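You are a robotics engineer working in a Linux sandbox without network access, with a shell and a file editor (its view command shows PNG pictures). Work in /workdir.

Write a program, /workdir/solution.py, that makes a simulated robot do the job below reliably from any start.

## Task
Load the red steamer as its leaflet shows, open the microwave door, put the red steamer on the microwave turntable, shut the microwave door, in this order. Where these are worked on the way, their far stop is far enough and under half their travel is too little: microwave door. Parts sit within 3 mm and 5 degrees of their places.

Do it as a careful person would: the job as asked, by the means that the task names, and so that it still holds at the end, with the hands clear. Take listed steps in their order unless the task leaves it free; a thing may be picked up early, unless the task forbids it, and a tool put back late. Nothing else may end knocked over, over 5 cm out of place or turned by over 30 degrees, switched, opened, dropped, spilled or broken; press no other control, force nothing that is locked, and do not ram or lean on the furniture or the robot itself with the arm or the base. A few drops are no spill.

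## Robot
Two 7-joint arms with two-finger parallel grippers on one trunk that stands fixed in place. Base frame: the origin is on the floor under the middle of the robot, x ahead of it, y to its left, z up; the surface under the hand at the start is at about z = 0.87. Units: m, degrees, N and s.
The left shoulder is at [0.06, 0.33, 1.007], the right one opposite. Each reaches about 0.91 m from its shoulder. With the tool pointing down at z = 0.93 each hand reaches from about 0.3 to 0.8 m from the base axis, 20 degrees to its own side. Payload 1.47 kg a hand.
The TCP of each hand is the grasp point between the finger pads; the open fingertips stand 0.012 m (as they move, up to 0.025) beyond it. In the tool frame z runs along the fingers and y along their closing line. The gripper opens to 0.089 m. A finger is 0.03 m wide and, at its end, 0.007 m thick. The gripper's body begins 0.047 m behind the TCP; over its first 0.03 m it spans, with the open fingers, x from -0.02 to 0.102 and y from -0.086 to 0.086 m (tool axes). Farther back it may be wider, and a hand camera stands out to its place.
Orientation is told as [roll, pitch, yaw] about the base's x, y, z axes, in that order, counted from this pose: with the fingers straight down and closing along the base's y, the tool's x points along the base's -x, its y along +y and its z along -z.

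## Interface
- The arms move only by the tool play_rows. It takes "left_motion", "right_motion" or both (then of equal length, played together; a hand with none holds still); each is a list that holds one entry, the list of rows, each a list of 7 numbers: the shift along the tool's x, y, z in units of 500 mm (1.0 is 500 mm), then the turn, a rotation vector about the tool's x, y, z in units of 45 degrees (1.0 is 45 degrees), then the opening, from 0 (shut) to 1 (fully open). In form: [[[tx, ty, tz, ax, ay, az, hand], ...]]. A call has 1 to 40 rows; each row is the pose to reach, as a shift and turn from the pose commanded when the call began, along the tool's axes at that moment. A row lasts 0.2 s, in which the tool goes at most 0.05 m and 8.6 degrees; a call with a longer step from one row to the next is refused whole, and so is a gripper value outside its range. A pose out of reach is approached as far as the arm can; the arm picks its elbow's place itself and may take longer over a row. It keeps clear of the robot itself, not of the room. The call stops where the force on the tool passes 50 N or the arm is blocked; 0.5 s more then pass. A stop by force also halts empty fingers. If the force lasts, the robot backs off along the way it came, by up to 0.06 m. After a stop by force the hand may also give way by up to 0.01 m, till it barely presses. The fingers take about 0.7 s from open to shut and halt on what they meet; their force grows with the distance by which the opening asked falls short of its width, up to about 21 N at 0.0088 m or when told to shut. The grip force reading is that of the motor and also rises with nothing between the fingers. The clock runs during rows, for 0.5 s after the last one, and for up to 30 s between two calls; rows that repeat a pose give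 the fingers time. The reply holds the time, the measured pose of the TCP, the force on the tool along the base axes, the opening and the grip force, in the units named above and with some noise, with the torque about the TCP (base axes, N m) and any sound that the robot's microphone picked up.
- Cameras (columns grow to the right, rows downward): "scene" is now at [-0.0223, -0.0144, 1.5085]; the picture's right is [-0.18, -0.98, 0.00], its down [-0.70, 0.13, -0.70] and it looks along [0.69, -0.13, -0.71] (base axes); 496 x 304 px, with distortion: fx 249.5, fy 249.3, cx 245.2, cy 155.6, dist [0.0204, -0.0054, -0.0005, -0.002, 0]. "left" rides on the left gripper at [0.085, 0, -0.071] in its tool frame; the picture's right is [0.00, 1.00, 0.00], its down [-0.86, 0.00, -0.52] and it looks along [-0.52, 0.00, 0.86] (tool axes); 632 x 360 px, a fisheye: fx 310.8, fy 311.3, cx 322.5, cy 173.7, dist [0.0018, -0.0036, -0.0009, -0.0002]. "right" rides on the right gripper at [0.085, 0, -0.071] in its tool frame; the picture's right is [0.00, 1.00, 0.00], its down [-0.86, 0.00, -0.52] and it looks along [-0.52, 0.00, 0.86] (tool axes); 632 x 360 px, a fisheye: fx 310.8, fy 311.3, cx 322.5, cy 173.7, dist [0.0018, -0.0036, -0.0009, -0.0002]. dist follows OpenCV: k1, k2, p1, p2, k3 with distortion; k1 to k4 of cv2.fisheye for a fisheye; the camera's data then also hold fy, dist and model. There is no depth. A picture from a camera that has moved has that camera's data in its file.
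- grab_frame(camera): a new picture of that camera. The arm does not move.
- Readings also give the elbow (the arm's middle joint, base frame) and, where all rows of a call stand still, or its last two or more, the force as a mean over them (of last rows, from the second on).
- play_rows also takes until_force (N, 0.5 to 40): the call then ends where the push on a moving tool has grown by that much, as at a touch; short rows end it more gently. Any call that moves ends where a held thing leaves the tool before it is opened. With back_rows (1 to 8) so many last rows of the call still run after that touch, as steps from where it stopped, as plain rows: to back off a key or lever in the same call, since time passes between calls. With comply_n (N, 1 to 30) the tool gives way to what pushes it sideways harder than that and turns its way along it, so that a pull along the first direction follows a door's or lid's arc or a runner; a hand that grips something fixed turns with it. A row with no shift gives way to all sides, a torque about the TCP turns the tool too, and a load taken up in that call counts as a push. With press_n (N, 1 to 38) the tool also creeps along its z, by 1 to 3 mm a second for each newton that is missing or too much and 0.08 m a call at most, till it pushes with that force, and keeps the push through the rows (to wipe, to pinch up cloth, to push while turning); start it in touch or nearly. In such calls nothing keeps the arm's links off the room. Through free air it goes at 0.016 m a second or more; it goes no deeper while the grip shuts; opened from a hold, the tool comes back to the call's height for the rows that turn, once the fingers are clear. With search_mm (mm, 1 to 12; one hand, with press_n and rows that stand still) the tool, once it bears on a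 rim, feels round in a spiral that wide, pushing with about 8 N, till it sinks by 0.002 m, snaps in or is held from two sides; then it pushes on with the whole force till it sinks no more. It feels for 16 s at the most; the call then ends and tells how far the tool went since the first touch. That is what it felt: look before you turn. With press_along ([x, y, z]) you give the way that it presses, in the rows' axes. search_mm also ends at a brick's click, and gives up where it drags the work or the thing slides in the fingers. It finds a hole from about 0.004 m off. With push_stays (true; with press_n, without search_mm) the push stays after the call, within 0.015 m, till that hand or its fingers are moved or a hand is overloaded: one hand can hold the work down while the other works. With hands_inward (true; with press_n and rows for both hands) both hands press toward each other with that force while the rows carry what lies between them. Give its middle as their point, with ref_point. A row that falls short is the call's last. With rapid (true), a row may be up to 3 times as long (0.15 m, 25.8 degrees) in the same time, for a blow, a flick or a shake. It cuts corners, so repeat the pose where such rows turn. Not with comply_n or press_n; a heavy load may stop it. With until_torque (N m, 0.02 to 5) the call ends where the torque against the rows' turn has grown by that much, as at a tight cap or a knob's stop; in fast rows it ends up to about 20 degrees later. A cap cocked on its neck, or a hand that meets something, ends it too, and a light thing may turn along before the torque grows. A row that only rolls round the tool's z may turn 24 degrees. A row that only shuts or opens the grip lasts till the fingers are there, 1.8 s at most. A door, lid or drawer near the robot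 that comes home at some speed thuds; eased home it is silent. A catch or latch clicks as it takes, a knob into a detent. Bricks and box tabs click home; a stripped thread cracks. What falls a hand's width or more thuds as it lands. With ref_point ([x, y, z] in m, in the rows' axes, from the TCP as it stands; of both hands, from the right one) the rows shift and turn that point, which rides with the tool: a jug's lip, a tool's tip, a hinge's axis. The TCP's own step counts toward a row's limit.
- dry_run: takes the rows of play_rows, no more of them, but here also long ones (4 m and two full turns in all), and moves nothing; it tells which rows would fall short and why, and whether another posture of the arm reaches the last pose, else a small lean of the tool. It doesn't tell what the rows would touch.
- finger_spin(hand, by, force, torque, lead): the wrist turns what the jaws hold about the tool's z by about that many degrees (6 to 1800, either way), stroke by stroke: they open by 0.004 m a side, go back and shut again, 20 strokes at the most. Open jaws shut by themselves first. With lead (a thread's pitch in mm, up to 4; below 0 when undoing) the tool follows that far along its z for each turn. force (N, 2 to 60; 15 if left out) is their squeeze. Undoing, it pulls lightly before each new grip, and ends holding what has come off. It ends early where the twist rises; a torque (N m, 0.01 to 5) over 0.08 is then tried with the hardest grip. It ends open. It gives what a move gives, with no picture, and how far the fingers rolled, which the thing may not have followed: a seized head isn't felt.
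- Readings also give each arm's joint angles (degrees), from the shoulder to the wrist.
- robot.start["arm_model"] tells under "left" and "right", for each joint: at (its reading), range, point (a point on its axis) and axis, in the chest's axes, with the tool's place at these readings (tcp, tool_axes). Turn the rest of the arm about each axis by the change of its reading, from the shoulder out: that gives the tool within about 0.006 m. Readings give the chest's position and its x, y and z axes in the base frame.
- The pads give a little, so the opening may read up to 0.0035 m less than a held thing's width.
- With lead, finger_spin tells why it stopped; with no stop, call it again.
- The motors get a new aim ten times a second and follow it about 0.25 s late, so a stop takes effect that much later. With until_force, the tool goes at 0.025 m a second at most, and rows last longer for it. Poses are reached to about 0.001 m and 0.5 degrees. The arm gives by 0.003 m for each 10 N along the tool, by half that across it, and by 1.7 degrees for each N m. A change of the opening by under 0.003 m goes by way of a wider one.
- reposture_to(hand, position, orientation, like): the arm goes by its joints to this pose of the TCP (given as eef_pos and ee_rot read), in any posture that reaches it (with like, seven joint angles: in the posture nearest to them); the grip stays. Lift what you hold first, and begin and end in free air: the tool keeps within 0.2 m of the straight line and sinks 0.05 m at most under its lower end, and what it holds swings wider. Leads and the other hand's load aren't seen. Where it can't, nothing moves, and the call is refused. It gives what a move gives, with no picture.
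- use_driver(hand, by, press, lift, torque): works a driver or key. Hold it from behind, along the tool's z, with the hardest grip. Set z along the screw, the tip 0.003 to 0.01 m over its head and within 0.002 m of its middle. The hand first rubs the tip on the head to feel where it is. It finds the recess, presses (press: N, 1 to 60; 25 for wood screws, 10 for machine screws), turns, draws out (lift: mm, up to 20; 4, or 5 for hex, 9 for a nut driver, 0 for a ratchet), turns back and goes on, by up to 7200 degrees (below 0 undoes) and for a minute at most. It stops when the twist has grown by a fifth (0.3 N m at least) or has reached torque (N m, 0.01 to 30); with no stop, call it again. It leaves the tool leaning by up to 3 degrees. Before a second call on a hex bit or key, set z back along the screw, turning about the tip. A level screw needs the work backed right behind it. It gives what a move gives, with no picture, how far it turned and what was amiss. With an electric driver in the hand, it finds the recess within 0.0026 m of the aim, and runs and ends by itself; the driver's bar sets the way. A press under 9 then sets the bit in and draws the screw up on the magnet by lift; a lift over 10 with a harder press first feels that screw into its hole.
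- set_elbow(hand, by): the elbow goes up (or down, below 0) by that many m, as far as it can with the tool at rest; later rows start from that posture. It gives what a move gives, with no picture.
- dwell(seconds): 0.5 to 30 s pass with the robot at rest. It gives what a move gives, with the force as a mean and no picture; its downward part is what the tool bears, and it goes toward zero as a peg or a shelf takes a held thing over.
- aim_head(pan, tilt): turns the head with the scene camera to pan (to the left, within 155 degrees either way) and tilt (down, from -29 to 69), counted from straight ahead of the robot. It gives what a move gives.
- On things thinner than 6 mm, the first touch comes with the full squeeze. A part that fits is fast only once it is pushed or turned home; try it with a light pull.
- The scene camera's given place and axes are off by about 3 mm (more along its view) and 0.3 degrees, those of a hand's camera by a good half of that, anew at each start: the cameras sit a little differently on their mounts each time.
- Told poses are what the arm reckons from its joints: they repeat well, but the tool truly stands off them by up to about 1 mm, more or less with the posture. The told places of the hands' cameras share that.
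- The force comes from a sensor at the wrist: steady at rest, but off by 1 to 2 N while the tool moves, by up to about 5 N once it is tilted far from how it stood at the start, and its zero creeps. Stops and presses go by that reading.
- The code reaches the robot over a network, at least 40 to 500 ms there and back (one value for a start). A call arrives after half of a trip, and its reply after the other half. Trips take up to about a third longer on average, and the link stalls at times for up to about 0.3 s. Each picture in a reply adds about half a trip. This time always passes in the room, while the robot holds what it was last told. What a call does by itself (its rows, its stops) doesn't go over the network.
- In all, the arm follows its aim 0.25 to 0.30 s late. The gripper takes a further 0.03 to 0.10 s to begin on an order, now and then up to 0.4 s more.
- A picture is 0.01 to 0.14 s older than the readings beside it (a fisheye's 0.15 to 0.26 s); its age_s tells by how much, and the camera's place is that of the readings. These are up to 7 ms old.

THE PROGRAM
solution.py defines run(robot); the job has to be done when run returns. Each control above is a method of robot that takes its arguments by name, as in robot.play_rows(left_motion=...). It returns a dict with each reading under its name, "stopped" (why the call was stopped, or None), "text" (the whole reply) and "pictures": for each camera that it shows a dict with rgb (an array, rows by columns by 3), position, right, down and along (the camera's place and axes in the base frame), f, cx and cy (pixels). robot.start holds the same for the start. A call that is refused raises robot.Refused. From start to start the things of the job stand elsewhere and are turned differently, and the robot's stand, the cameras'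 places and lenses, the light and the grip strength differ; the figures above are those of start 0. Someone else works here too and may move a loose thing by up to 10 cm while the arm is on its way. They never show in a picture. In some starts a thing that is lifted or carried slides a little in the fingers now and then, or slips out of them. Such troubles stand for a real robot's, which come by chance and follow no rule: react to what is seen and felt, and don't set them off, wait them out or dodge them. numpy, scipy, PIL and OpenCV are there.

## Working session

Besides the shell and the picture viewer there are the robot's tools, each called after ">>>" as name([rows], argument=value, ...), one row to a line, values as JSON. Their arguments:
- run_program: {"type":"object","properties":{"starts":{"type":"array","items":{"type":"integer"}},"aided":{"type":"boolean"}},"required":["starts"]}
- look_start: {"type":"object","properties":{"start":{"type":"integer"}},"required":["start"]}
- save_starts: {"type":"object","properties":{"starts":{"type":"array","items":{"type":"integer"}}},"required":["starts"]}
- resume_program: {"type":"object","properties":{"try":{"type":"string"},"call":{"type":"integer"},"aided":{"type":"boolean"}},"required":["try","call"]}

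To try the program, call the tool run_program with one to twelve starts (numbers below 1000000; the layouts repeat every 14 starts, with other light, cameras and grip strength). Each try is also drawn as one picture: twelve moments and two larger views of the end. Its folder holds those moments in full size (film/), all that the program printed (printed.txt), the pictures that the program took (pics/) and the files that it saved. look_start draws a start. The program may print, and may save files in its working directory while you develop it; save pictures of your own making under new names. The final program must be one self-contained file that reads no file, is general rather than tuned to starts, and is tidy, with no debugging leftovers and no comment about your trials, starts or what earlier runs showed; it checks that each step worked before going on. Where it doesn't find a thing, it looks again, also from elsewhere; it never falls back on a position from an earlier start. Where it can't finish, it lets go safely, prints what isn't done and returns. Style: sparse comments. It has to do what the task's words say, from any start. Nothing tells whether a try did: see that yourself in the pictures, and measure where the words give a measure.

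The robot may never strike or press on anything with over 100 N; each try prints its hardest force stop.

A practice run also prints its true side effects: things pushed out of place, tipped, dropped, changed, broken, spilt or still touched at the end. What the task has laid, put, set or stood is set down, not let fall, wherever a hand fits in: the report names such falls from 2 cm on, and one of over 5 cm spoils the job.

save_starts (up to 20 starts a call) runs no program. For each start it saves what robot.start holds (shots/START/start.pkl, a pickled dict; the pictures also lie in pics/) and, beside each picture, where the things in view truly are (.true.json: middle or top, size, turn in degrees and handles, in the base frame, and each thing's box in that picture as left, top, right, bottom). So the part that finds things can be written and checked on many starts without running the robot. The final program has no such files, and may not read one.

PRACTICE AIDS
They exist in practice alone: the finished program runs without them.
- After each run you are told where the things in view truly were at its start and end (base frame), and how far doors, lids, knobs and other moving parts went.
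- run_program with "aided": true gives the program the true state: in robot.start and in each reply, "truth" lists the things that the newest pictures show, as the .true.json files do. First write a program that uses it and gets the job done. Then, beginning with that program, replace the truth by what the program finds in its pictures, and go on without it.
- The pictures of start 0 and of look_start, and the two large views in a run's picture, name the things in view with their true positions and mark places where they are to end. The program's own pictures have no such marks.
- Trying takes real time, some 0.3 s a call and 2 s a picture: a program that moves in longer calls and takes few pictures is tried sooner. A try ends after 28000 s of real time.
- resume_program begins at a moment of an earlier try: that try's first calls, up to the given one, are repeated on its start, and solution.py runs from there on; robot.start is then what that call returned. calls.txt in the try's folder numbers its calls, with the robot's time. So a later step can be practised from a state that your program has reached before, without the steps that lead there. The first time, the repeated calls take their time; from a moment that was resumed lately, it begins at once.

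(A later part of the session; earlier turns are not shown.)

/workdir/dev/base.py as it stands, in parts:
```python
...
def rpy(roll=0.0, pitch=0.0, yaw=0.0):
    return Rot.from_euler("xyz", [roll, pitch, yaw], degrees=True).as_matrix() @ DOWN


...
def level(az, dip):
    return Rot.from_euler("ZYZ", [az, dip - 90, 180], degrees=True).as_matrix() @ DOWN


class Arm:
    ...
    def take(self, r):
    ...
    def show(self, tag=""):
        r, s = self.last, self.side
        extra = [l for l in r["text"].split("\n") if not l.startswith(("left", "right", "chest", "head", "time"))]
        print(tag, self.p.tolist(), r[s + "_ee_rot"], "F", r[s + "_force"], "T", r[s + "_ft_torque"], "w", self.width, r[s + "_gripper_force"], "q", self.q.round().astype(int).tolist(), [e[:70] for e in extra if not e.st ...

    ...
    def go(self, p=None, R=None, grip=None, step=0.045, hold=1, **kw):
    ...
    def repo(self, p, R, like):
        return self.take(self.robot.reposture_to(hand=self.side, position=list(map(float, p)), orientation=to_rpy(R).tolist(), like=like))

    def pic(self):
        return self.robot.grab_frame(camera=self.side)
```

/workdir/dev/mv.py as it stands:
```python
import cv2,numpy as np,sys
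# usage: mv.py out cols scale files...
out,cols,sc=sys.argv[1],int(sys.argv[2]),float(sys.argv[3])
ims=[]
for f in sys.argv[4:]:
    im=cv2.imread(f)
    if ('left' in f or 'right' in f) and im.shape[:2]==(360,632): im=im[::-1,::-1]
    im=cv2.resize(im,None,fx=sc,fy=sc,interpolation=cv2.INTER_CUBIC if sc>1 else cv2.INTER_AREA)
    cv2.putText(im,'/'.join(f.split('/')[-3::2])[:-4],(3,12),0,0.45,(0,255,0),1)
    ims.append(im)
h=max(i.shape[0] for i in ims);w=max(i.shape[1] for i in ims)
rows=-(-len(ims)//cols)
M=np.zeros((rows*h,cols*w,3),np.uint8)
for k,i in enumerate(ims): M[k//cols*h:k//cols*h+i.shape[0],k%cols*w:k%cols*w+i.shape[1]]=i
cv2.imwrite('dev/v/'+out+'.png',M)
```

>>> run_program(starts=[1], aided=true)

```text
start 1: the program ran to its end; ended at 50 s after 33 calls; force stops 0; side effects: microwave door is still touched; picture: runs/007_start1/film.png
truly, at the start (base frame, m): red steamer middle [0.343, -0.339, 0.885], turned -88.0 degrees; green steamer basket middle [0.347, -0.526, 0.899], turned -92.0 degrees; corn piece middle [0.489, -0.245, 0.89], turned 23.0 degrees; corn piece middle [0.625, -0.258, 0.89], turned -32.0 degrees; corn piece middle [0.624, -0.381, 0.89], turned -40.0 degrees; corn piece middle [0.668, -0.476, 0.886], turned -90.0 degrees; white steamer basket middle [0.342, -0.696, 0.899], turned -92.0 degrees; dumpling middle [0.555, -0.234, 0.889], turned -90.0 degrees; dumpling middle [0.555, -0.295, 0.889], turned -90.0 degrees; dumpling middle [0.734, -0.308, 0.885], turned -170.0 degrees; dumpling middle [0.555, -0.417, 0.889], turned -90.0 degrees; red steamer lid middle [0.337, -0.866, 0.888], turned -92.0 degrees; white vent plug middle [0.485, -0.314, 0.887], turned 17.0 degrees; microwave door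 middle [0.638, 0.154, 1.039], turned to 0.0 degrees (shut 0.0, open 100.0); one key middle [0.615, -0.066, 1.076], slid to -0.0 (shut 0.0, open 0.001); power level key middle [0.615, -0.08, 1.096], slid to -0.0 (shut 0.0, open 0.001)
truly, at the end (base frame, m): red steamer middle [0.343, -0.339, 0.885], turned -88.0 degrees; green steamer basket middle [0.369, -0.513, 0.9], turned -90.0 degrees; corn piece middle [0.489, -0.245, 0.89], turned 23.0 degrees; corn piece middle [0.625, -0.258, 0.89], turned -32.0 degrees; corn piece middle [0.624, -0.381, 0.89], turned -40.0 degrees; corn piece middle [0.668, -0.476, 0.886], turned -90.0 degrees; white steamer basket middle [0.344, -0.695, 0.899], turned -92.0 degrees; dumpling middle [0.555, -0.234, 0.889], turned -90.0 degrees; dumpling middle [0.555, -0.295, 0.889], turned -90.0 degrees; dumpling middle [0.734, -0.308, 0.885], turned -170.0 degrees; dumpling middle [0.555, -0.417, 0.889], turned -90.0 degrees; red steamer lid middle [0.338, -0.865, 0.888], turned -92.0 degrees; white vent plug middle [0.485, -0.314, 0.887], turned 17.0 degrees; microwave door middle [0.543, 0.176, 1.039], turned to 28.7 degrees (shut 0.0, open 100.0); seven key middle [0.615, -0.066, 1.035], slid to -0.0 (shut 0.0, open 0.001); timer key middle [0.615, -0.066, 1.014], slid to -0.0 (shut 0.0, open 0.001)
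truly, parts that move: microwave door turns from 0 (shut) to 100 (open) degrees: 0 at the start, 0 to 28.8 on the way, 28.7 at the end; one key slides from 0 (shut) to 1 (open) mm: -0 at the start, -0 to -0 on the way, -0 at the end; power level key slides from 0 (shut) to 1 (open) mm: -0 at the start, -0 to -0 on the way, -0 at the end; reheat key slides from 0 (shut) to 1 (open) mm: -0 at the start, -0 to -0 on the way, -0 at the end; four key slides from 0 (shut) to 1 (open) mm: -0 at the start, -0 to -0 on the way, -0 at the end; seven key slides from 0 (shut) to 1 (open) mm: -0 at the start, -0 to -0 on the way, -0 at the end; timer key slides from 0 (shut) to 1 (open) mm: -0 at the start, -0 to -0 on the way, -0 at the end
 [0.5002, -0.03, 1.0598] [0.2, 79.8, 160.1] F [0.1, -0.2, 0.5] T [0.03, 0.07, 0.03] w 0.0889 0.1 q [64, 11, -7, 137, 46, -55, -22] 
in [0.6025, -0.058, 1.0303] [-161.2, 90.0, -16.0] F [0.3, -0.1, 0.6] T [0.04, 0.06, 0.0] w 0.0889 0.1 q [49, 33, -15, 122, 1, -64, 8] 
0.5 [0.5996, -0.0572, 1.0303] [-175.3, 90.0, -30.1] F [1.3, 0.8, 0.5] T [0.03, 0.1, -0.04] w 0.0889 0.4 q [49, 33, -15, 122, 1, -64, 8] 
[0.0]
1 [0.5976, -0.0563, 1.0303] [-178.9, 90.0, -34.2] F [5.1, 2.2, 0.0] T [0.01, 0.08, -0.13] w 0.0889 0.5 q [48, 32, -15, 123, 0, -65, 8] 
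[0.1]
1.5 [0.5952, -0.0548, 1.0306] [-178.9, 89.8, -33.6] F [8.9, 4.4, 1.2] T [0.0, 0.17, -0.16] w 0.0889 0.5 q [49, 32, -15, 124, 1, -65, 7] 
[0.1]
2 [0.5848, -0.059, 1.0304] [178.5, 89.9, -36.1] F [0.9, 5.4, 0.9] T [0.05, 0.11, 0.02] w 0.0892 0.6 q [50, 31, -15, 125, 3, -65, 6] 
[3.1]
2.5 [0.5854, -0.0589, 1.0303] [-179.8, 89.9, -35.3] F [0.8, 4.4, 1.3] T [0.04, 0.1, 0.03] w 0.0892 0.9 q [50, 31, -15, 125, 1, -65, 7] 
[2.7]
3 [0.583, -0.0587, 1.0298] [-28.8, 89.6, 116.2] F [0.6, 3.2, 1.5] T [0.04, 0.08, 0.01] w 0.0892 0.3 q [50, 31, -15, 126, 3, -65, 6] 
[3.2]
4 [0.5755, -0.0578, 1.0301] [19.6, 90.0, 164.5] F [0.9, 2.2, 0.3] T [0.12, -0.04, 0.0] w 0.0892 0.7 q [51, 30, -15, 127, 3, -66, 6] 
[4.5]
6 [0.5635, -0.0562, 1.0302] [-6.1, 90.0, 138.9] F [0.9, 3.4, 0.5] T [0.13, -0.02, -0.04] w 0.0897 1.2 q [52, 29, -14, 129, 4, -67, 5] 
[6.4]
10 [0.5377, -0.0511, 1.0299] [-8.9, 90.0, 136.1] F [1.7, 4.5, 0.1] T [0.11, -0.07, -0.09] w 0.09 2.1 q [53, 26, -14, 134, 7, -69, 4] 
[10.8]
15 [0.5078, -0.0422, 1.03] [-10.5, 90.0, 134.7] F [4.9, 11.5, -0.6] T [0.11, 0.07, -0.27] w 0.0897 0.9 q [55, 23, -12, 140, 10, -72, 2] 
[15.8]
20 [0.4779, -0.0302, 1.0301] [-14.0, 90.0, 131.4] F [10.3, 20.7, -0.8] T [0.05, -0.08, -0.69] w 0.0892 0.0 q [57, 20, -11, 146, 12, -75, 0] 
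[21.0]
out [0.435, -0.0066, 1.0302] [-24.5, 90.0, 119.6] F [11.2, 14.7, -0.8] T [-0.03, 0.03, -0.75] w 0.0884 0.0 q [58, 14, -10, 156, 13, -80, 0] 
[28.8]
 [0.4568, -0.288, 1.1342] [7.0, -36.1, 53.2] F [0.3, -0.1, 0.5] T [-0.02, 0.03, 0.03] w 0.0889 0.0 q [112, -100, -35, 119, -63, 106, -176] ['the right forearm leant on something, up to 77 N', 'hardest press of base, trunk or arm so far: 65 N', 'stopped in row 11 (right hand): the arm was blocked (forearm on someth']
```

```bash
cd /workdir; cat >> dev/base.py <<'E'


class Chain:
    def __init__(self, start, side):
        m = start["arm_model"][side]
        A, o = np.array(start["chest axes"]).T, np.array(start["chest position"])
        self.at, self.range = np.array(m["at"]), np.array(m["range"])
        self.points = np.array(m["point"]) @ A.T + o
        axes = np.array(m["axis"]) @ A.T
        self.axes = axes / np.linalg.norm(axes, axis=1)[:, None]
        self.tcp = A @ m["tcp"] + o
        self.tool = Rot.from_matrix(A @ np.array(m["tool_axes"]).T).as_matrix()

    def fk(self, q):
        turns = Rot.from_rotvec(self.axes * np.radians(q - self.at)[:, None]).as_matrix()
        R, t, pts, axes = np.eye(3), np.zeros(3), [], []
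        for c, a, M in zip(self.points, self.axes, turns):
            pts.append(R @ c + t)
            axes.append(R @ a)
            t, R = t + R @ (c - M @ c), R @ M
        return R @ self.tcp + t, R @ self.tool, np.array(pts), np.array(axes)

    def ik(self, p, R, q, steps=60):
        q = np.array(q, float)
        for _ in range(steps):
            p0, R0, pts, axes = self.fk(q)
            e = np.r_[p - p0, 0.25 * Rot.from_matrix(R @ R0.T).as_rotvec()]
            n = np.linalg.norm(e)
            if n < 5e-4:
                return q
            J = np.vstack([np.cross(axes, p0 - pts).T, 0.25 * axes.T])
            q += np.degrees(J.T @ np.linalg.solve(J @ J.T + 1e-4 * np.eye(6), e * min(1, 0.06 / n)))
            q = np.clip(q, self.range[:, 0] + 3, self.range[:, 1] - 3)
        return None
E
cat > dev/e7.py <<'E'

def reach(w): return np.interp(w,[0,0.012,0.026,0.036,0.045,0.06,0.075,0.0888],[0.0245,0.025,0.025,0.0246,0.0237,0.0211,0.0171,0.0122])
def u(a): return np.array([np.cos(np.radians(a)),np.sin(np.radians(a)),0])
Z=np.array([0,0,1.])
def at(p,z): return np.array([p[0],p[1],z])
def run(robot):
    R = Arm(robot, "right"); L = Arm(robot, "left")
    def T(name,A=None): return [t for t in (A or R).pic()["truth"] if t["name"]==name]
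    def weigh(tag):
        r=R.take(robot.dwell(seconds=1)); print(tag,[l for l in r["text"].split("\n") if "mean" in l], r["right_force"], r["right_ft_torque"], R.width, r["right_gripper_force"])
    R.show("R0"); L.show("L0")
    L.repo([0.35, 0.25, 1.15], rpy(0,0,180), [15,-30,0,110,0,90,0]); L.show()
    R.repo([0.35, -0.4, 1.15], rpy(0,0,180), [-10,-30,0,110,0,90,0]); R.show()
    s=T("red steamer")[0]; ya=s["yaw"]+90; c=np.array(s["centre"])+0.022*u(ya)
    R.go([0.33,-0.5,1.05]); R.go([0.33,-0.48,0.98]); R.go([0.33,-0.5,1.05]); g=T("green steamer basket")[0]; print(g)
    yb=g["yaw"]+90; O=rpy(0,0,180+yb); p=np.array(g["centre"])+0.0683*u(yb+90)
    R.go(at(p,0.97),O,grip=0.025); weigh("empty"); R.go(at(p,0.924),O); R.go(grip=0,hold=3); R.show("grip")
    R.go(at(p,0.99),O); weigh("basket"); print(T("green steamer basket"))
    O=rpy(0,0,180+ya); p=c+0.0683*u(ya+90)
    R.go(at(p,0.99),O); R.go(at(p,0.958),O); print(T("green steamer basket"))
    R.go(at(p,0.935),O,step=0.001,hold=0,until_force=4); R.show("down")
    R.go(grip=0.025,hold=3); R.go(at(p,1.05),O); print(T("green steamer basket"))
    R.go([0.5,-0.3,1.05])
    for name,ws in (("corn piece",np.arange(0.044,0.030,-0.0031)),("dumpling",np.arange(0.040,0.030,-0.0031)),("white vent plug",[0.02])):
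        t=min(T(name),key=lambda t:t["centre"][0]-0.01*t["centre"][1]*(-1)); p=np.array(t["centre"]); print(t)
        O=rpy(0,0,90)
        R.go(at(p,1.0),O,grip=0.06); R.go(at(p,0.906),O)
        for w in ws: R.go(grip=w,hold=3); print(name,round(w,4),R.width,R.last["right_gripper_force"])
        R.go(at(p,0.95),O); weigh(name); print(T(name)[0]["size"]); R.go(at(p,0.906),O); R.go(grip=0.06,hold=2); R.go(at(p,1.0),O); weigh("empty")
    O=rpy(0,0,180+ya)
    for dz in (0.004,0.009,0.014,0.02,0.03):
        R.go(at(c,1.0),O,grip=0) if dz==0.004 else None
        z=0.946+0.0245-dz
        R.go(at(c+0.045*u(ya+90),z),O); R.go(at(c+0.062*u(ya+90),z),O,step=0.0005,hold=0,until_force=0.6); print(dz,(R.p-c)@u(ya+90),R.last["stopped"] is not None, T("green steamer basket")[0]["centre"])
E
cat dev/base.py dev/e7.py > solution.py
```

```text
(no output)
```

>>> run_program(starts=[1], aided=true)

```text
start 1: the program crashed; ended at 131 s after 77 calls; force stops 0; side effects: steamer green is still touched; picture: runs/008_start1/film.png
truly, at the start (base frame, m): red steamer middle [0.343, -0.339, 0.885], turned -88.0 degrees; green steamer basket middle [0.347, -0.526, 0.899], turned -92.0 degrees; corn piece middle [0.489, -0.245, 0.89], turned 23.0 degrees; corn piece middle [0.625, -0.258, 0.89], turned -32.0 degrees; corn piece middle [0.624, -0.381, 0.89], turned -40.0 degrees; corn piece middle [0.668, -0.476, 0.886], turned -90.0 degrees; white steamer basket middle [0.342, -0.696, 0.899], turned -92.0 degrees; dumpling middle [0.555, -0.234, 0.889], turned -90.0 degrees; dumpling middle [0.555, -0.295, 0.889], turned -90.0 degrees; dumpling middle [0.734, -0.308, 0.885], turned -170.0 degrees; dumpling middle [0.555, -0.417, 0.889], turned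 -90.0 degrees; red steamer lid middle [0.337, -0.866, 0.888], turned -92.0 degrees; white vent plug middle [0.485, -0.314, 0.887], turned 17.0 degrees; microwave door middle [0.638, 0.154, 1.039], turned to 0.0 degrees (shut 0.0, open 100.0); one key middle [0.615, -0.066, 1.076], slid to -0.0 (shut 0.0, open 0.001); power level key middle [0.615, -0.08, 1.096], slid to -0.0 (shut 0.0, open 0.001)
truly, at the end (base frame, m): red steamer middle [0.338, -0.35, 0.885], turned -88.0 degrees; green steamer basket middle [0.359, -0.349, 0.919], turned -88.0 degrees; corn piece middle [0.49, -0.246, 0.89], turned 23.0 degrees; corn piece middle [0.625, -0.258, 0.89], turned -32.0 degrees; corn piece middle [0.624, -0.381, 0.89], turned -40.0 degrees; corn piece middle [0.668, -0.476, 0.886], turned -90.0 degrees; white steamer basket middle [0.342, -0.696, 0.899], turned -92.0 degrees; dumpling middle [0.555, -0.234, 0.889], turned -90.0 degrees; dumpling middle [0.555, -0.295, 0.889], turned -90.0 degrees; dumpling middle [0.734, -0.308, 0.885], turned -170.0 degrees; dumpling middle [0.556, -0.417, 0.889], turned -90.0 degrees; white vent plug middle [0.486, -0.314, 0.887], turned 17.0 degrees; microwave door middle [0.638, 0.154, 1.039], turned to 0.0 degrees (shut 0.0, open 100.0); microwave turntable top [0.792, 0.157, 0.948], turned -90.0 degrees; lunch tray middle [0.56, -0.325, 0.876], turned -90.0 degrees; mug middle [0.53, -0.54, 0.917], turned -125.0 degrees
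truly, parts that move: microwave door turns from 0 (shut) to 100 (open) degrees: 0 at the start, 0 to 0 on the way, 0 at the end; one key slides from 0 (shut) to 1 (open) mm: -0 at the start, -0 to -0 on the way, -0 at the end; power level key slides from 0 (shut) to 1 (open) mm: -0 at the start, -0 to -0 on the way, -0 at the end; reheat key slides from 0 (shut) to 1 (open) mm: -0 at the start, -0 to -0 on the way, -0 at the end; hot drink key slides from 0 (shut) to 1 (open) mm: -0 at the start, -0 to -0 on the way, -0 at the end; ready meal key slides from 0 (shut) to 1 (open) mm: -0 at the start, -0 to -0 on the way, -0 at the end; steam veg key slides from 0 (shut) to 1 (open) mm: -0 at the start, -0 to -0 on the way, -0 at the end; soup key slides from 0 (shut) to 1 (open) mm: -0 at the start, -0 to -0 on the way, -0 at the end
, -0.59]'] [0.0, 0.0, -0.6] [0.01, 0.0, 0.0] 0.0393 23.7
[0.041, 0.041, 0.032]
empty ['left_mean force: [0.31, -0.15, 0.57]', 'right_mean force: [-0.08, -0.34, 0.04]'] [0.0, -0.4, 0.1] [0.06, 0.0, 0.02] 0.0601 0.0
{'name': 'dumpling', 'centre': [0.555, -0.417, 0.889], 'size': [0.036, 0.036, 0.03], 'yaw': -90.0, 'tilt': 0, 'foot_top_z': [0.874, 0.904]}
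dumpling 0.04 0.04 0.2
dumpling 0.0369 0.0372 0.1
dumpling 0.0338 0.0341 1.3
dumpling 0.0307 0.0312 3.3
dumpling ['left_mean force: [0.15, 0.34, 0.49]', 'right_mean force: [-0.25, -0.12, -0.17]'] [-0.2, -0.1, -0.2] [0.02, -0.04, 0.01] 0.0312 3.4
[0.036, 0.036, 0.03]
empty ['left_mean force: [0.04, -0.39, 0.31]', 'right_mean force: [-0.12, -0.18, -0.1]'] [-0.2, -0.2, -0.1] [0.03, -0.04, 0.01] 0.0601 0.0
{'name': 'white vent plug', 'centre': [0.485, -0.314, 0.887], 'size': [0.026, 0.026, 0.026], 'yaw': 17.0, 'tilt': 0, 'foot_top_z': [0.874, 0.9]}
white vent plug 0.02 0.0255 14.7
white vent plug ['left_mean force: [0.01, -0.16, 0.37]', 'right_mean force: [-0.24, 0.02, -0.13]'] [-0.2, 0.1, -0.1] [0.0, -0.03, 0.0] 0.0255 14.9
[0.026, 0.026, 0.026]
empty ['left_mean force: [0.06, -0.08, 0.53]', 'right_mean force: [-0.1, -0.16, -0.03]'] [-0.1, -0.2, 0.1] [0.04, -0.01, 0.0] 0.0603 0.0
0.004 0.0604682186291889 True [0.354, -0.339, 0.919]
0.009 0.06085401516131555 True [0.354, -0.339, 0.919]
0.014 0.04613505040677279 True [0.355, -0.349, 0.919]
0.02 0.045889802895655744 True [0.356, -0.35, 0.919]
Traceback (most recent call last):
  File "solution.py", line 129, in run
    R.go(at(c+0.045*u(ya+90),z),O); R.go(at(c+0.062*u(ya+90),z),O,step=0.0005,hold=0,until_force=0.6); print(dz,(R.p-c)@u(ya+90),R.last["stopped"] is not None, T("green steamer basket")[0]["centre"])
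                                    ~~~~^^^^^^^^^^^^^^^^^^^^^^^^^^^^^^^^^^^^^^^^^^^^^^^^^^^^^^^^^^^^^
  File "solution.py", line 55, in go
    return self.take(self.robot.play_rows(**{self.side + "_motion": [rows]}, **kw))
                     ~~~~~~~~~~~~~~~~~~~~^^^^^^^^^^^^^^^^^^^^^^^^^^^^^^^^^^^^^^^^^
Refused: the rows must be a list of 1 to 40 entries
```

```bash
cd /workdir; head -19 runs/008_start1/printed.txt | cut -c1-210
```

```text
R0 [0.3369, -0.3172, 1.1981] [0.1, -0.1, 0.2] F [0.0, 0.0, 0.0] T [0.0, 0.0, 0.0] w 0.0889 0.0 q [80, -50, -34, 105, -28, 117, -138] 
L0 [0.3187, 0.0351, 1.1439] [0.0, 0.0, 0.0] F [0.0, 0.0, 0.0] T [0.0, 0.0, 0.0] w 0.0889 0.1 q [36, -15, 11, 103, 3, 92, -134] 
 [0.3495, 0.2505, 1.1501] [0.1, 0.0, -179.9] F [-0.5, -0.2, -0.1] T [0.05, -0.08, 0.01] w 0.0889 0.1 q [10, -32, 3, 116, 2, 96, 13] 
 [0.3503, -0.4, 1.1502] [0.0, 0.0, -179.9] F [-0.1, -0.2, -0.1] T [0.02, -0.01, 0.0] w 0.0889 0.1 q [-8, -32, -4, 116, -2, 96, -11] 
{'name': 'green steamer basket', 'centre': [0.347, -0.526, 0.899], 'size': [0.14, 0.14, 0.05], 'yaw': -92.0, 'tilt': 0, 'foot_top_z': [0.874, 0.924]}
empty ['left_mean force: [0.21, 0.35, 0.43]', 'right_mean force: [-0.07, 0.1, -0.1]'] [0.0, 0.1, -0.2] [-0.01, -0.01, 0.0] 0.0247 0.1
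grip [0.3491, -0.4576, 0.9238] [0.0, -0.2, 178.1] F [0.3, -0.1, 0.2] T [0.02, 0.1, 0.08] w 0.0031 23.4 q [-10, -28, -12, 150, -7, 58, -16] 
basket ['left_mean force: [0.26, 0.2, 0.34]', 'right_mean force: [-0.04, -0.1, -1.38]'] [0.0, -0.1, -1.5] [0.12, 0.0, 0.0] 0.0029 23.7
[{'name': 'green steamer basket', 'centre': [0.347, -0.527, 0.964], 'size': [0.14, 0.14, 0.05], 'yaw': -92.0, 'tilt': 1, 'foot_top_z': [0.939, 0.99]}]
[{'name': 'green steamer basket', 'centre': [0.366, -0.339, 0.933], 'size': [0.14, 0.14, 0.05], 'yaw': -89.0, 'tilt': 0, 'foot_top_z': [0.907, 0.959]}]
down [0.3631, -0.2702, 0.944] [-0.1, 0.0, -177.9] F [0.2, 0.3, 0.8] T [-0.09, 0.1, -0.04] w 0.0029 23.7 q [2, -31, 9, 149, 5, 62, 4] ['stopped in row 18 (right hand): the force on the tool changed by as mu']
[{'name': 'green steamer basket', 'centre': [0.367, -0.339, 0.919], 'size': [0.14, 0.14, 0.05], 'yaw': -88.0, 'tilt': 0, 'foot_top_z': [0.894, 0.944]}]
{'name': 'corn piece', 'centre': [0.489, -0.245, 0.89], 'size': [0.041, 0.041, 0.032], 'yaw': 23.0, 'tilt': 0, 'foot_top_z': [0.874, 0.906]}
corn piece 0.044 0.0439 0.0
corn piece 0.0409 0.0408 0.0
corn piece 0.0378 0.0403 5.2
corn piece 0.0347 0.0395 13.2
corn piece 0.0316 0.0393 23.7
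corn piece ['left_mean force: [0.04, -0.09, 0.21]', 'right_mean force: [0.01, 0.02, -0.59]'] [0.0, 0.0, -0.6] [0.01, 0.0, 0.0] 0.0393 23.7
```

```bash
cd /workdir; cat >> dev/base.py <<'E'


def reach(w): return np.interp(w,[0,0.012,0.026,0.036,0.045,0.06,0.075,0.0888],[0.0245,0.025,0.025,0.0246,0.0237,0.0211,0.0171,0.0122])
def u(a): return np.array([np.cos(np.radians(a)),np.sin(np.radians(a)),0])
Z=np.array([0,0,1.])
def at(p,z): return np.array([p[0],p[1],z])
E
cat > dev/e8.py <<'E'

def run(robot):
    R = Arm(robot, "right"); L = Arm(robot, "left")
    def T(name,A=None): return [t for t in (A or R).pic()["truth"] if t["name"]==name]
    def S(ts): return [(t["centre"],t["yaw"],t["tilt"]) for t in ts]
    L.repo([0.35, 0.25, 1.15], rpy(0,0,180), [15,-30,0,110,0,90,0])
    R.repo([0.35, -0.4, 1.15], rpy(0,0,180), [-10,-30,0,110,0,90,0])
    R.go([0.38,-0.1,1.0],rpy(0,0,270),grip=0)
    for yaw,ds in ((270,(0.005,0.010,0.013,0.02,0.035,0.045)),(225,(0.005,0.013,0.02,0.035)),(180,(0.005,0.03))):
        for d in ds:
            O=rpy(0,0,yaw); z=0.87+0.0245-d
            R.go([0.39,-0.1,R.p[2]]); R.go([0.39,-0.1,z],O); R.go([0.428,-0.1,z],O,step=0.001,hold=0,until_force=3); print("edge",yaw,d,R.p[0])
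    R.go([0.39,-0.1,R.p[2]]); R.go([0.39,-0.1,1.05]); R.go([0.33,-0.35,1.05])
    s=T("red steamer")[0]; ya=s["yaw"]+90; c=np.array(s["centre"])+0.022*u(ya)
    for name,y,top,food,w,h in (("green steamer basket",-0.52,0.944,"corn piece",0.036,0.032),("white steamer basket",-0.69,0.988,"dumpling",0.031,0.03)):
        R.go([0.32,y,1.08],rpy(0,0,180)); g=T(name)[0]
        yb=g["yaw"]+90; O=rpy(0,0,180+yb); p=np.array(g["centre"])+0.0683*u(yb+90)
        R.go(at(p,0.99),O,grip=0.025); R.go(at(p,0.924),O); R.go(grip=0,hold=3)
        R.go(at(p,1.04),O)
        O=rpy(0,0,180+ya); p=c+0.0683*u(ya+90)
        R.go(at(p,1.04),O); R.go(at(p,top+0.012),O)
        R.go(at(p,top-0.005),O,step=0.001,hold=0,until_force=4); print("down",R.p)
        R.go(grip=0.025,hold=3); R.go(at(p,1.07),O); print(S(T(name)))
        R.go([0.56,-0.33,1.13],O)
        for k,t in enumerate(T(food)):
            p=np.array(t["centre"]); O=rpy(0,0,135 if food=="dumpling" else 200)
            zt=t["foot_top_z"][0]+(0.016 if food!="dumpling" else 0.008)+reach(0.04)
            p=p+0.007*O[:,0]
            R.go(at(p,1.07),O,grip=0.058); R.go(at(p,0.95),O); R.go(at(p,zt),O); R.go(grip=w,hold=3); R.go(at(p,1.07),O)
            a=ya+45+90*k; yaw=a%360; O=rpy(0,0,yaw); p=c+(0.0467-0.007)*u(a)
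            R.go(at(p,1.07),rpy(0,0,180)); R.go(at(p,top+0.05),O)
            z=top-0.046+zt-t["foot_top_z"][0]
            R.go(at(p,z+0.02),O,step=0.01); R.go(at(p,z-0.005),O,step=0.001,hold=0,until_force=2); print("food",round(R.p[2]-z,4),R.force)
            R.go(grip=w+0.009,hold=3); f=R.force; R.go(at(p,top+0.04),O,step=0.01); R.go(at(p,1.07),O); R.go(R=rpy(0,0,180)); print(f,(c+0.0467*u(a)).round(3))
        R.go(at(c-[0.03,0,0],1.09)); print(S(T(food)))
    R.go([0.32,-0.86,1.08]); t=T("red steamer lid")[0]; p=np.array(t["centre"]); O=rpy(0,0,t["yaw"]+180)
    R.go(at(p,0.97),O,grip=0.06); R.go(at(p,0.912),O); R.go(grip=0.02,hold=3); R.show("lid"); R.go(at(p,1.06),O,hold=4); R.show("lid")
    O=rpy(0,0,90+ya); R.go(at(c,1.06),O); R.go(at(c,1.032),O); R.go(at(c,1.015),O,step=0.001,hold=0,until_force=4); R.show("down")
    R.go(grip=0.05,hold=3); R.go(at(c,1.1),O); print(S(T("red steamer lid")))
    R.go([0.485,-0.314,1.1]); t=T("white vent plug")[0]; p=np.array(t["centre"]); O=rpy(0,0,180)
    R.go(R=O); R.go(at(p,0.96),O,grip=0.045); R.go(at(p,0.915),O); R.go(grip=0.015,hold=3); R.go(at(p,1.1),O)
    R.go(at(c,1.1),O); R.go(at(c,1.057),O); R.pic(); R.go(at(c,1.03),O,step=0.001,hold=0,until_force=2); R.show("plug")
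    for k in range(4): R.go(R.p-0.0015*(k+1)*Z,hold=3); R.show("push")
    R.go(R.p+0.004*Z,hold=3); R.show("pull"); R.go(R.p-0.005*Z,hold=3); R.show("push")
    R.go(grip=0.045,hold=3); R.go(at(c,1.15),O); print(S(T("white vent plug")))
    R.go([0.3,-0.6,1.15])
E
cat dev/base.py dev/e8.py > solution.py
```

```text
(no output)
```

>>> run_program(starts=[1], aided=true)

```text
start 1: the program ran to its end; ended at 498 s after 212 calls; force stops 0; side effects: none; picture: runs/009_start1/film.png
truly, at the start (base frame, m): red steamer middle [0.343, -0.339, 0.885], turned -88.0 degrees; green steamer basket middle [0.347, -0.526, 0.899], turned -92.0 degrees; corn piece middle [0.489, -0.245, 0.89], turned 23.0 degrees; corn piece middle [0.625, -0.258, 0.89], turned -32.0 degrees; corn piece middle [0.624, -0.381, 0.89], turned -40.0 degrees; corn piece middle [0.668, -0.476, 0.886], turned -90.0 degrees; white steamer basket middle [0.342, -0.696, 0.899], turned -92.0 degrees; dumpling middle [0.555, -0.234, 0.889], turned -90.0 degrees; dumpling middle [0.555, -0.295, 0.889], turned -90.0 degrees; dumpling middle [0.734, -0.308, 0.885], turned -170.0 degrees; dumpling middle [0.555, -0.417, 0.889], turned -90.0 degrees; red steamer lid middle [0.337, -0.866, 0.888], turned -92.0 degrees; white vent plug middle [0.485, -0.314, 0.887], turned 17.0 degrees; microwave door middle [0.638, 0.154, 1.039], turned to 0.0 degrees (shut 0.0, open 100.0); one key middle [0.615, -0.066, 1.076], slid to -0.0 (shut 0.0, open 0.001); power level key middle [0.615, -0.08, 1.096], slid to -0.0 (shut 0.0, open 0.001)
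truly, at the end (base frame, m): red steamer middle [0.343, -0.339, 0.885], turned -88.0 degrees; green steamer basket middle [0.366, -0.339, 0.919], turned -88.0 degrees; corn piece middle [0.398, -0.305, 0.92], turned -129.0 degrees; corn piece middle [0.332, -0.308, 0.92], turned -98.0 degrees; corn piece middle [0.334, -0.373, 0.92], turned -12.0 degrees; corn piece middle [0.399, -0.37, 0.92], turned 27.0 degrees; white steamer basket middle [0.365, -0.339, 0.963], turned -88.0 degrees; dumpling middle [0.397, -0.304, 0.963], turned -178.0 degrees; dumpling middle [0.331, -0.306, 0.963], turned -88.0 degrees; dumpling middle [0.4, -0.372, 0.963], turned 92.0 degrees; red steamer lid middle [0.365, -0.339, 0.996], turned -88.0 degrees; white vent plug middle [0.365, -0.339, 1.011], turned 16.0 degrees; microwave door middle [0.638, 0.154, 1.039], turned to 0.0 degrees (shut 0.0, open 100.0); long steamer tray middle [0.342, -0.696, 0.876], turned -92.0 degrees; mug middle [0.53, -0.54, 0.917], turned -125.0 degrees; mug middle [0.545, -0.68, 0.917], turned 160.0 degrees
truly, parts that move: microwave door turns from 0 (shut) to 100 (open) degrees: 0 at the start, 0 to 0 on the way, 0 at the end; one key slides from 0 (shut) to 1 (open) mm: -0 at the start, -0 to -0 on the way, -0 at the end; power level key slides from 0 (shut) to 1 (open) mm: -0 at the start, -0 to -0 on the way, -0 at the end; reheat key slides from 0 (shut) to 1 (open) mm: -0 at the start, -0 to -0 on the way, -0 at the end; hot drink key slides from 0 (shut) to 1 (open) mm: -0 at the start, -0 to -0 on the way, -0 at the end; ready meal key slides from 0 (shut) to 1 (open) mm: -0 at the start, -0 to -0 on the way, -0 at the end; clock key slides from 0 (shut) to 1 (open) mm: -0 at the start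, -0 to -0 on the way, -0 at the end; melt key slides from 0 (shut) to 1 (open) mm: -0 at the start, -0 to -0 on the way, -0 at the end
d 0.0065 [ 0.  -0.2  0.2]
[-0.1 -0.1 -0.2] [ 0.397 -0.304  0.885]
food 0.0103 [-0.1 -0.2  0. ]
[-0.2 -0.1 -0.1] [ 0.331 -0.306  0.885]
food 0.0061 [0.  0.  0.1]
[0.1 0.1 0.2] [ 0.333 -0.372  0.885]
food 0.0054 [ 0.2 -0.3  0.3]
[ 0.  -0.1 -0.1] [ 0.399 -0.37   0.885]
[([0.397, -0.305, 0.92], -129.0, 0), ([0.332, -0.308, 0.92], -98.0, 0), ([0.334, -0.373, 0.92], -12.0, 0), ([0.399, -0.371, 0.92], 27.0, 0)]
down [ 0.3625 -0.2707  0.9904]
[([0.366, -0.339, 0.963], -88.0, 0)]
food 0.0056 [-0.1  0.   0. ]
[0.  0.2 0.1] [ 0.397 -0.304  0.885]
food 0.0069 [ 0.2 -0.2  0.5]
[ 0.1  0.  -0.1] [ 0.331 -0.306  0.885]
food 0.0052 [ 0.1 -0.2  0.3]
[0. 0. 0.] [ 0.333 -0.372  0.885]
food 0.0054 [0.  0.  0.1]
[0.1 0.1 0. ] [ 0.399 -0.37   0.885]
[([0.397, -0.304, 0.963], -178.0, 0), ([0.331, -0.306, 0.963], -88.0, 0), ([0.332, -0.373, 0.963], -76.0, 0), ([0.4, -0.372, 0.963], 92.0, 0)]
lid [0.3368, -0.8665, 0.9123] [0.0, 0.1, 88.1] F [0.7, 0.0, 0.5] T [0.02, -0.01, 0.04] w 0.038 25.6 q [-17, 49, -68, 85, 46, 77, 3] 
lid [0.3373, -0.866, 1.0595] [0.2, 0.1, 88.0] F [0.2, -0.1, -1.2] T [0.0, 0.02, 0.0] w 0.038 25.7 q [-25, 44, -70, 62, 41, 97, 9] 
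down [0.3648, -0.339, 1.0224] [-0.2, -0.3, 92.1] F [-0.2, -0.1, -0.1] T [-0.01, -0.03, -0.02] w 0.038 25.8 q [90, 76, -133, 133, 49, 108, 32] ['stopped in row 13 (right hand): the force on the tool changed by as mu']
[([0.365, -0.338, 0.996], -88.0, 0)]
plug [0.3652, -0.3383, 1.047] [0.3, 0.0, 179.7] F [0.2, 0.0, -0.3] T [0.0, 0.02, 0.01] w 0.0255 24.6 q [104, 60, -136, 131, 38, 98, -43] ['stopped in row 13 (right hand): the force on the tool changed by as mu']
push [0.365, -0.3381, 1.0459] [0.3, 0.0, 179.7] F [0.1, -0.2, -0.1] T [0.03, 0.01, 0.01] w 0.0255 24.2 q [104, 60, -135, 131, 38, 98, -43] 
push [0.3653, -0.3383, 1.0428] [0.3, 0.0, 179.7] F [0.0, -0.1, -0.2] T [0.01, 0.0, 0.0] w 0.0255 24.2 q [105, 60, -135, 132, 38, 97, -43] 
push [0.3652, -0.3384, 1.0388] [0.0, 0.1, 179.7] F [0.2, 0.1, 1.8] T [0.21, -0.03, 0.01] w 0.0255 24.4 q [105, 60, -135, 132, 38, 97, -43] ['heard: snap']
push [0.3652, -0.3384, 1.0386] [0.3, 0.4, 179.8] F [-0.2, 0.0, 11.9] T [0.15, 0.0, 0.01] w 0.0255 23.7 q [105, 61, -135, 133, 38, 97, -43] 
pull [0.3651, -0.3384, 1.0386] [0.3, 0.3, 179.8] F [1.1, -0.4, 6.1] T [0.12, -0.1, 0.02] w 0.0255 24.0 q [105, 61, -135, 133, 38, 97, -43] 
push [0.3653, -0.3384, 1.0385] [0.4, 0.4, 179.8] F [-0.7, 0.3, 13.9] T [0.1, 0.02, 0.02] w 0.0255 24.3 q [105, 61, -135, 133, 38, 97, -43] 
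[([0.365, -0.339, 1.011], 16.0, 0)]
```

```bash
cd /workdir; head -14 runs/009_start1/printed.txt | cut -c1-210; P=runs/009_start1/pics; F=($(ls $P/*.png | grep -v 000_)); python3 dev/mv.py a 3 1 ${F[3]} ${F[4]} ${F[8]} ${F[10]} ${F[12]} ${F[13]}
```

```text
edge 270 0.005 0.4283
edge 270 0.01 0.4227
edge 270 0.013 0.4227
edge 270 0.02 0.4224
edge 270 0.035 0.4223
edge 270 0.045 0.4175
edge 225 0.005 0.4207
edge 225 0.013 0.4206
edge 225 0.02 0.4208
edge 225 0.035 0.4206
edge 180 0.005 0.4208
edge 180 0.03 0.4209
down [ 0.3632 -0.2702  0.944 ]
[([0.366, -0.34, 0.919], -88.0, 0)]
```

View /workdir/dev/v/a.png

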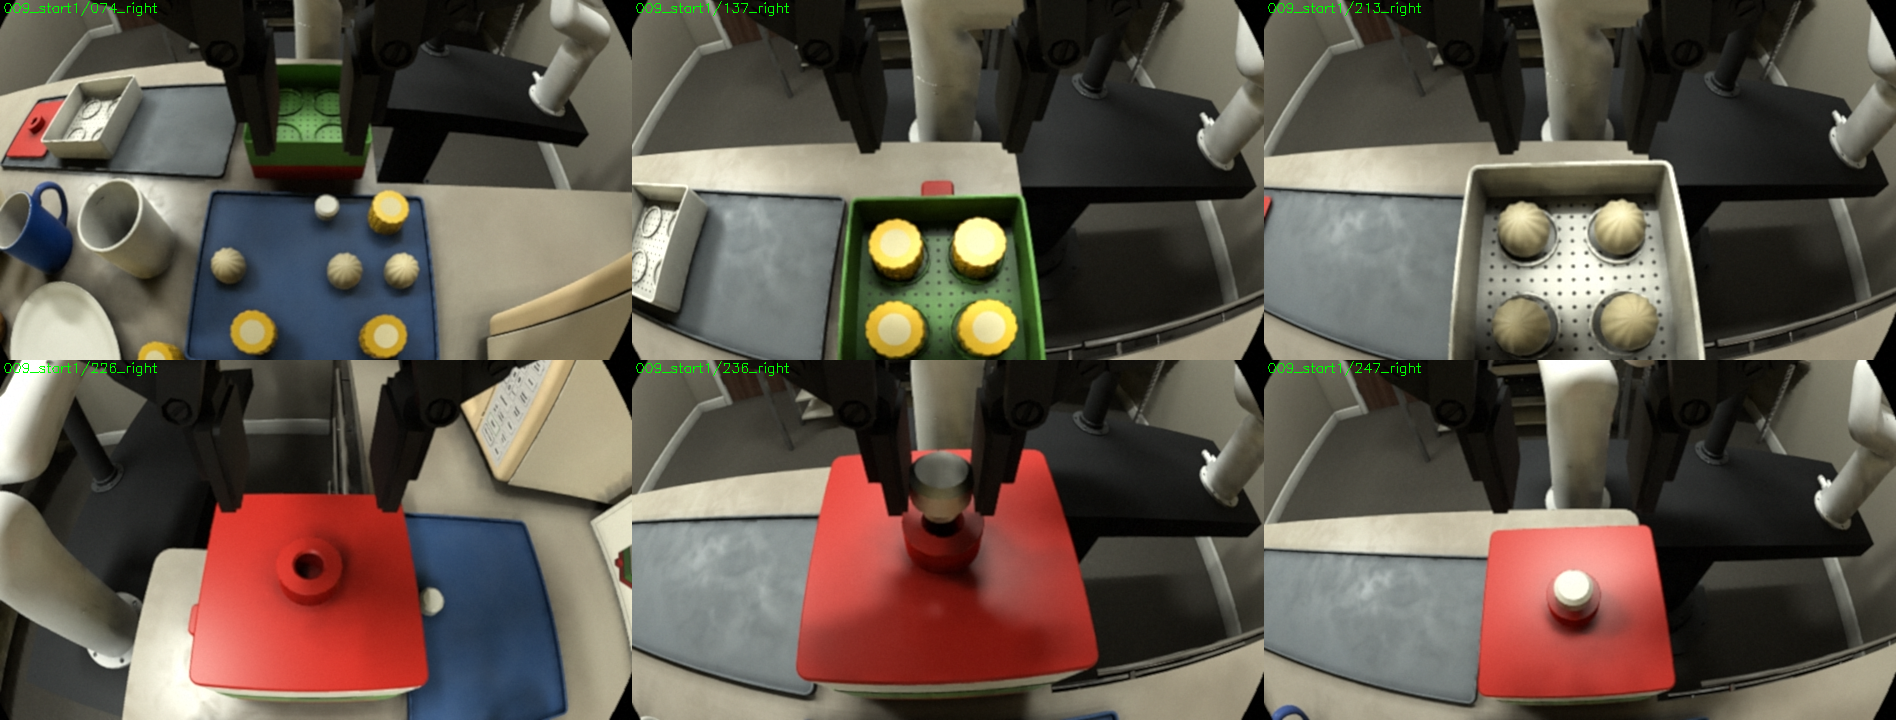

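```bash
cd /workdir
cat > dev/e9.py <<'E'

def run(robot):
    R = Arm(robot, "right"); L = Arm(robot, "left")
    def T(name,A=None): return [t for t in (A or R).pic()["truth"] if t["name"]==name]
    def S(ts): return [(t["centre"],t["yaw"],t["tilt"]) for t in ts]
    c=np.array([0.365,-0.339,0])
    R.repo(at(c,1.12), rpy(0,0,215), [0,-30,0,110,0,90,-35])
    R.go(at(c,1.021),grip=0.06); R.go(grip=0,hold=3); R.go(R=rpy(0,0,180)); R.go(R=rpy(0,0,143)); R.go(grip=0.06,hold=3); R.go(at(c,1.12))
    R.go([0.56,-0.26,1.12],rpy(0,0,180))
    s=T("red steamer")[0]; print(s); ya=s["yaw"]+90; c=np.array(s["centre"])+0.022*u(ya)
    dip=25; O=level(ya,dip)
    p=at(c-(0.07+0.031)*u(ya),0.8985)
    L.repo(p-0.06*u(ya)+0.08*Z,O,[70,20,0,130,0,-40,0]); L.show()
    L.go(p-0.05*u(ya),O,grip=0.06); L.go(p,O,step=0.005,until_force=5); L.show("at"); R.pic()
    L.go(grip=0,hold=3); L.show("grip")
    for dz in (0.004,0.008,0.012,0.02,0.03,0.03):
        L.go(p+dz*Z,O,step=0.002,hold=5); L.show(dz); print(S(T("red steamer")))
    L.pic()
    robot.dwell(seconds=10);  print(S(T("red steamer")))
E
cat dev/base.py dev/e9.py > solution.py
```

```text
(no output)
```

>>> resume_program(try="009_start1", call=212, aided=true)

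```text
start 1: the program ran to its end; ended at 556 s after 29 calls; force stops 0; side effects: steamer pan is still touched; picture: runs/010_start1/film.png
truly, at the start (base frame, m): red steamer middle [0.343, -0.339, 0.885], turned -88.0 degrees; green steamer basket middle [0.347, -0.526, 0.899], turned -92.0 degrees; corn piece middle [0.489, -0.245, 0.89], turned 23.0 degrees; corn piece middle [0.625, -0.258, 0.89], turned -32.0 degrees; corn piece middle [0.624, -0.381, 0.89], turned -40.0 degrees; corn piece middle [0.668, -0.476, 0.886], turned -90.0 degrees; white steamer basket middle [0.342, -0.696, 0.899], turned -92.0 degrees; dumpling middle [0.555, -0.234, 0.889], turned -90.0 degrees; dumpling middle [0.555, -0.295, 0.889], turned -90.0 degrees; dumpling middle [0.734, -0.308, 0.885], turned -170.0 degrees; dumpling middle [0.555, -0.417, 0.889], turned -90.0 degrees; red steamer lid middle [0.337, -0.866, 0.888], turned -92.0 degrees; white vent plug middle [0.485, -0.314, 0.887], turned 17.0 degrees; microwave door middle [0.638, 0.154, 1.039], turned to 0.0 degrees (shut 0.0, open 100.0); one key middle [0.615, -0.066, 1.076], slid to -0.0 (shut 0.0, open 0.001); power level key middle [0.615, -0.08, 1.096], slid to -0.0 (shut 0.0, open 0.001)
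truly, at the end (base frame, m): red steamer middle [0.354, -0.318, 0.903], turned -152.0 degrees; green steamer basket middle [0.367, -0.343, 0.932], turned -153.0 degrees; white steamer basket middle [0.371, -0.351, 0.975], turned -153.0 degrees; red steamer lid middle [0.374, -0.357, 1.007], turned -154.0 degrees; white vent plug middle [0.375, -0.359, 1.022], turned -50.0 degrees; microwave door middle [0.638, 0.154, 1.039], turned to 0.0 degrees (shut 0.0, open 100.0); reheat key middle [0.614, -0.117, 1.094], slid to -0.0 (shut 0.0, open 0.001); hot drink key middle [0.614, -0.117, 1.068], slid to -0.0 (shut 0.0, open 0.001); soup key middle [0.614, -0.117, 1.045], slid to -0.0 (shut 0.0, open 0.001); three key middle [0.614, -0.094, 1.076], slid to -0.0 (shut 0.0, open 0.001); baked potato key middle [0.614, -0.117, 1.023], slid to -0.0 (shut 0.0, open 0.001); six key middle [0.614, -0.094, 1.056], slid to -0.0 (shut 0.0, open 0.001); power level key middle [0.615, -0.08, 1.096], slid to -0.0 (shut 0.0, open 0.001); two key middle [0.615, -0.08, 1.076], slid to -0.0 (shut 0.0, open 0.001); ready meal key middle [0.614, -0.117, 1.0], slid to -0.0 (shut 0.0, open 0.001); nine key middle [0.614, -0.094, 1.035], slid to -0.0 (shut 0.0, open 0.001)
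truly, parts that move: microwave door turns from 0 (shut) to 100 (open) degrees: 0 at the start, 0 to 0 on the way, 0 at the end; one key slides from 0 (shut) to 1 (open) mm: -0 at the start, -0 to -0 on the way, -0 at the end; power level key slides from 0 (shut) to 1 (open) mm: -0 at the start, -0 to -0 on the way, -0 at the end; reheat key slides from 0 (shut) to 1 (open) mm: -0 at the start, -0 to -0 on the way, -0 at the end; hot drink key slides from 0 (shut) to 1 (open) mm: -0 at the start, -0 to -0 on the way, -0 at the end; ready meal key slides from 0 (shut) to 1 (open) mm: -0 at the start, -0 to -0 on the way, -0 at the end; clock key slides from 0 (shut) to 1 (open) mm: -0 at the start, -0 to -0 on the way, -0 at the end; melt key slides from 0 (shut) to 1 (open) mm: -0 at the start, -0 to -0 on the way, -0 at the end
{'name': 'red steamer', 'centre': [0.355, -0.319, 0.885], 'size': [0.14, 0.184, 0.03], 'yaw': -152.0, 'tilt': 0, 'foot_top_z': [0.87, 0.9], 'handles': [[0.322, -0.255, 0.887]]}
 [0.29, -0.1962, 0.9787] [-0.4, 65.0, 117.5] F [0.3, 0.3, 1.0] T [0.08, 0.09, -0.02] w 0.0889 0.0 q [71, 10, 0, 144, 14, -39, -7] 
at [0.3185, -0.2492, 0.8982] [0.1, 65.0, 118.5] F [0.0, 0.0, 0.8] T [0.08, 0.07, 0.01] w 0.0601 0.1 q [71, 31, -2, 130, 10, -46, -2] 
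grip [0.3184, -0.2491, 0.8983] [0.1, 65.0, 118.4] F [0.0, 0.1, 0.9] T [0.13, 0.03, 0.14] w 0.032 25.5 q [71, 31, -2, 130, 9, -46, -2] 
0.004 [0.3185, -0.249, 0.901] [-0.1, 64.3, 117.8] F [-0.1, 1.2, -4.6] T [0.36, 0.14, 0.07] w 0.032 25.6 q [70, 30, -2, 130, 9, -44, -2] 
[([0.355, -0.319, 0.887], -153.0, 1)]
0.008 [0.3173, -0.2503, 0.9069] [0.0, 64.7, 117.9] F [0.0, -0.1, -4.3] T [0.41, 0.19, -0.03] w 0.032 25.7 q [71, 29, -2, 130, 9, -44, -3] 
[([0.354, -0.32, 0.89], -152.0, 3)]
0.012 [0.3179, -0.2484, 0.9114] [0.2, 65.6, 118.3] F [-0.3, 0.2, -4.9] T [0.39, 0.11, -0.02] w 0.032 25.0 q [71, 29, -2, 131, 9, -45, -3] 
[([0.355, -0.318, 0.893], -152.0, 5)]
0.02 [0.3181, -0.249, 0.9184] [0.2, 65.6, 118.4] F [-0.1, -0.1, -4.6] T [0.44, 0.16, -0.01] w 0.032 25.2 q [71, 28, -2, 131, 10, -44, -3] 
[([0.355, -0.319, 0.897], -152.0, 8)]
0.03 [0.3182, -0.2501, 0.9287] [-0.2, 64.8, 117.8] F [0.8, 0.3, -3.9] T [0.24, 0.37, 0.05] w 0.032 25.5 q [71, 26, -2, 131, 10, -42, -4] 
[([0.355, -0.319, 0.903], -152.0, 12)]
0.03 [0.3175, -0.2489, 0.9285] [-0.1, 64.8, 117.8] F [0.6, -0.1, -4.0] T [0.16, 0.33, 0.05] w 0.032 25.7 q [71, 25, -2, 131, 10, -42, -3] 
[([0.354, -0.318, 0.903], -152.0, 11)]
[([0.354, -0.318, 0.903], -152.0, 12)]
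```

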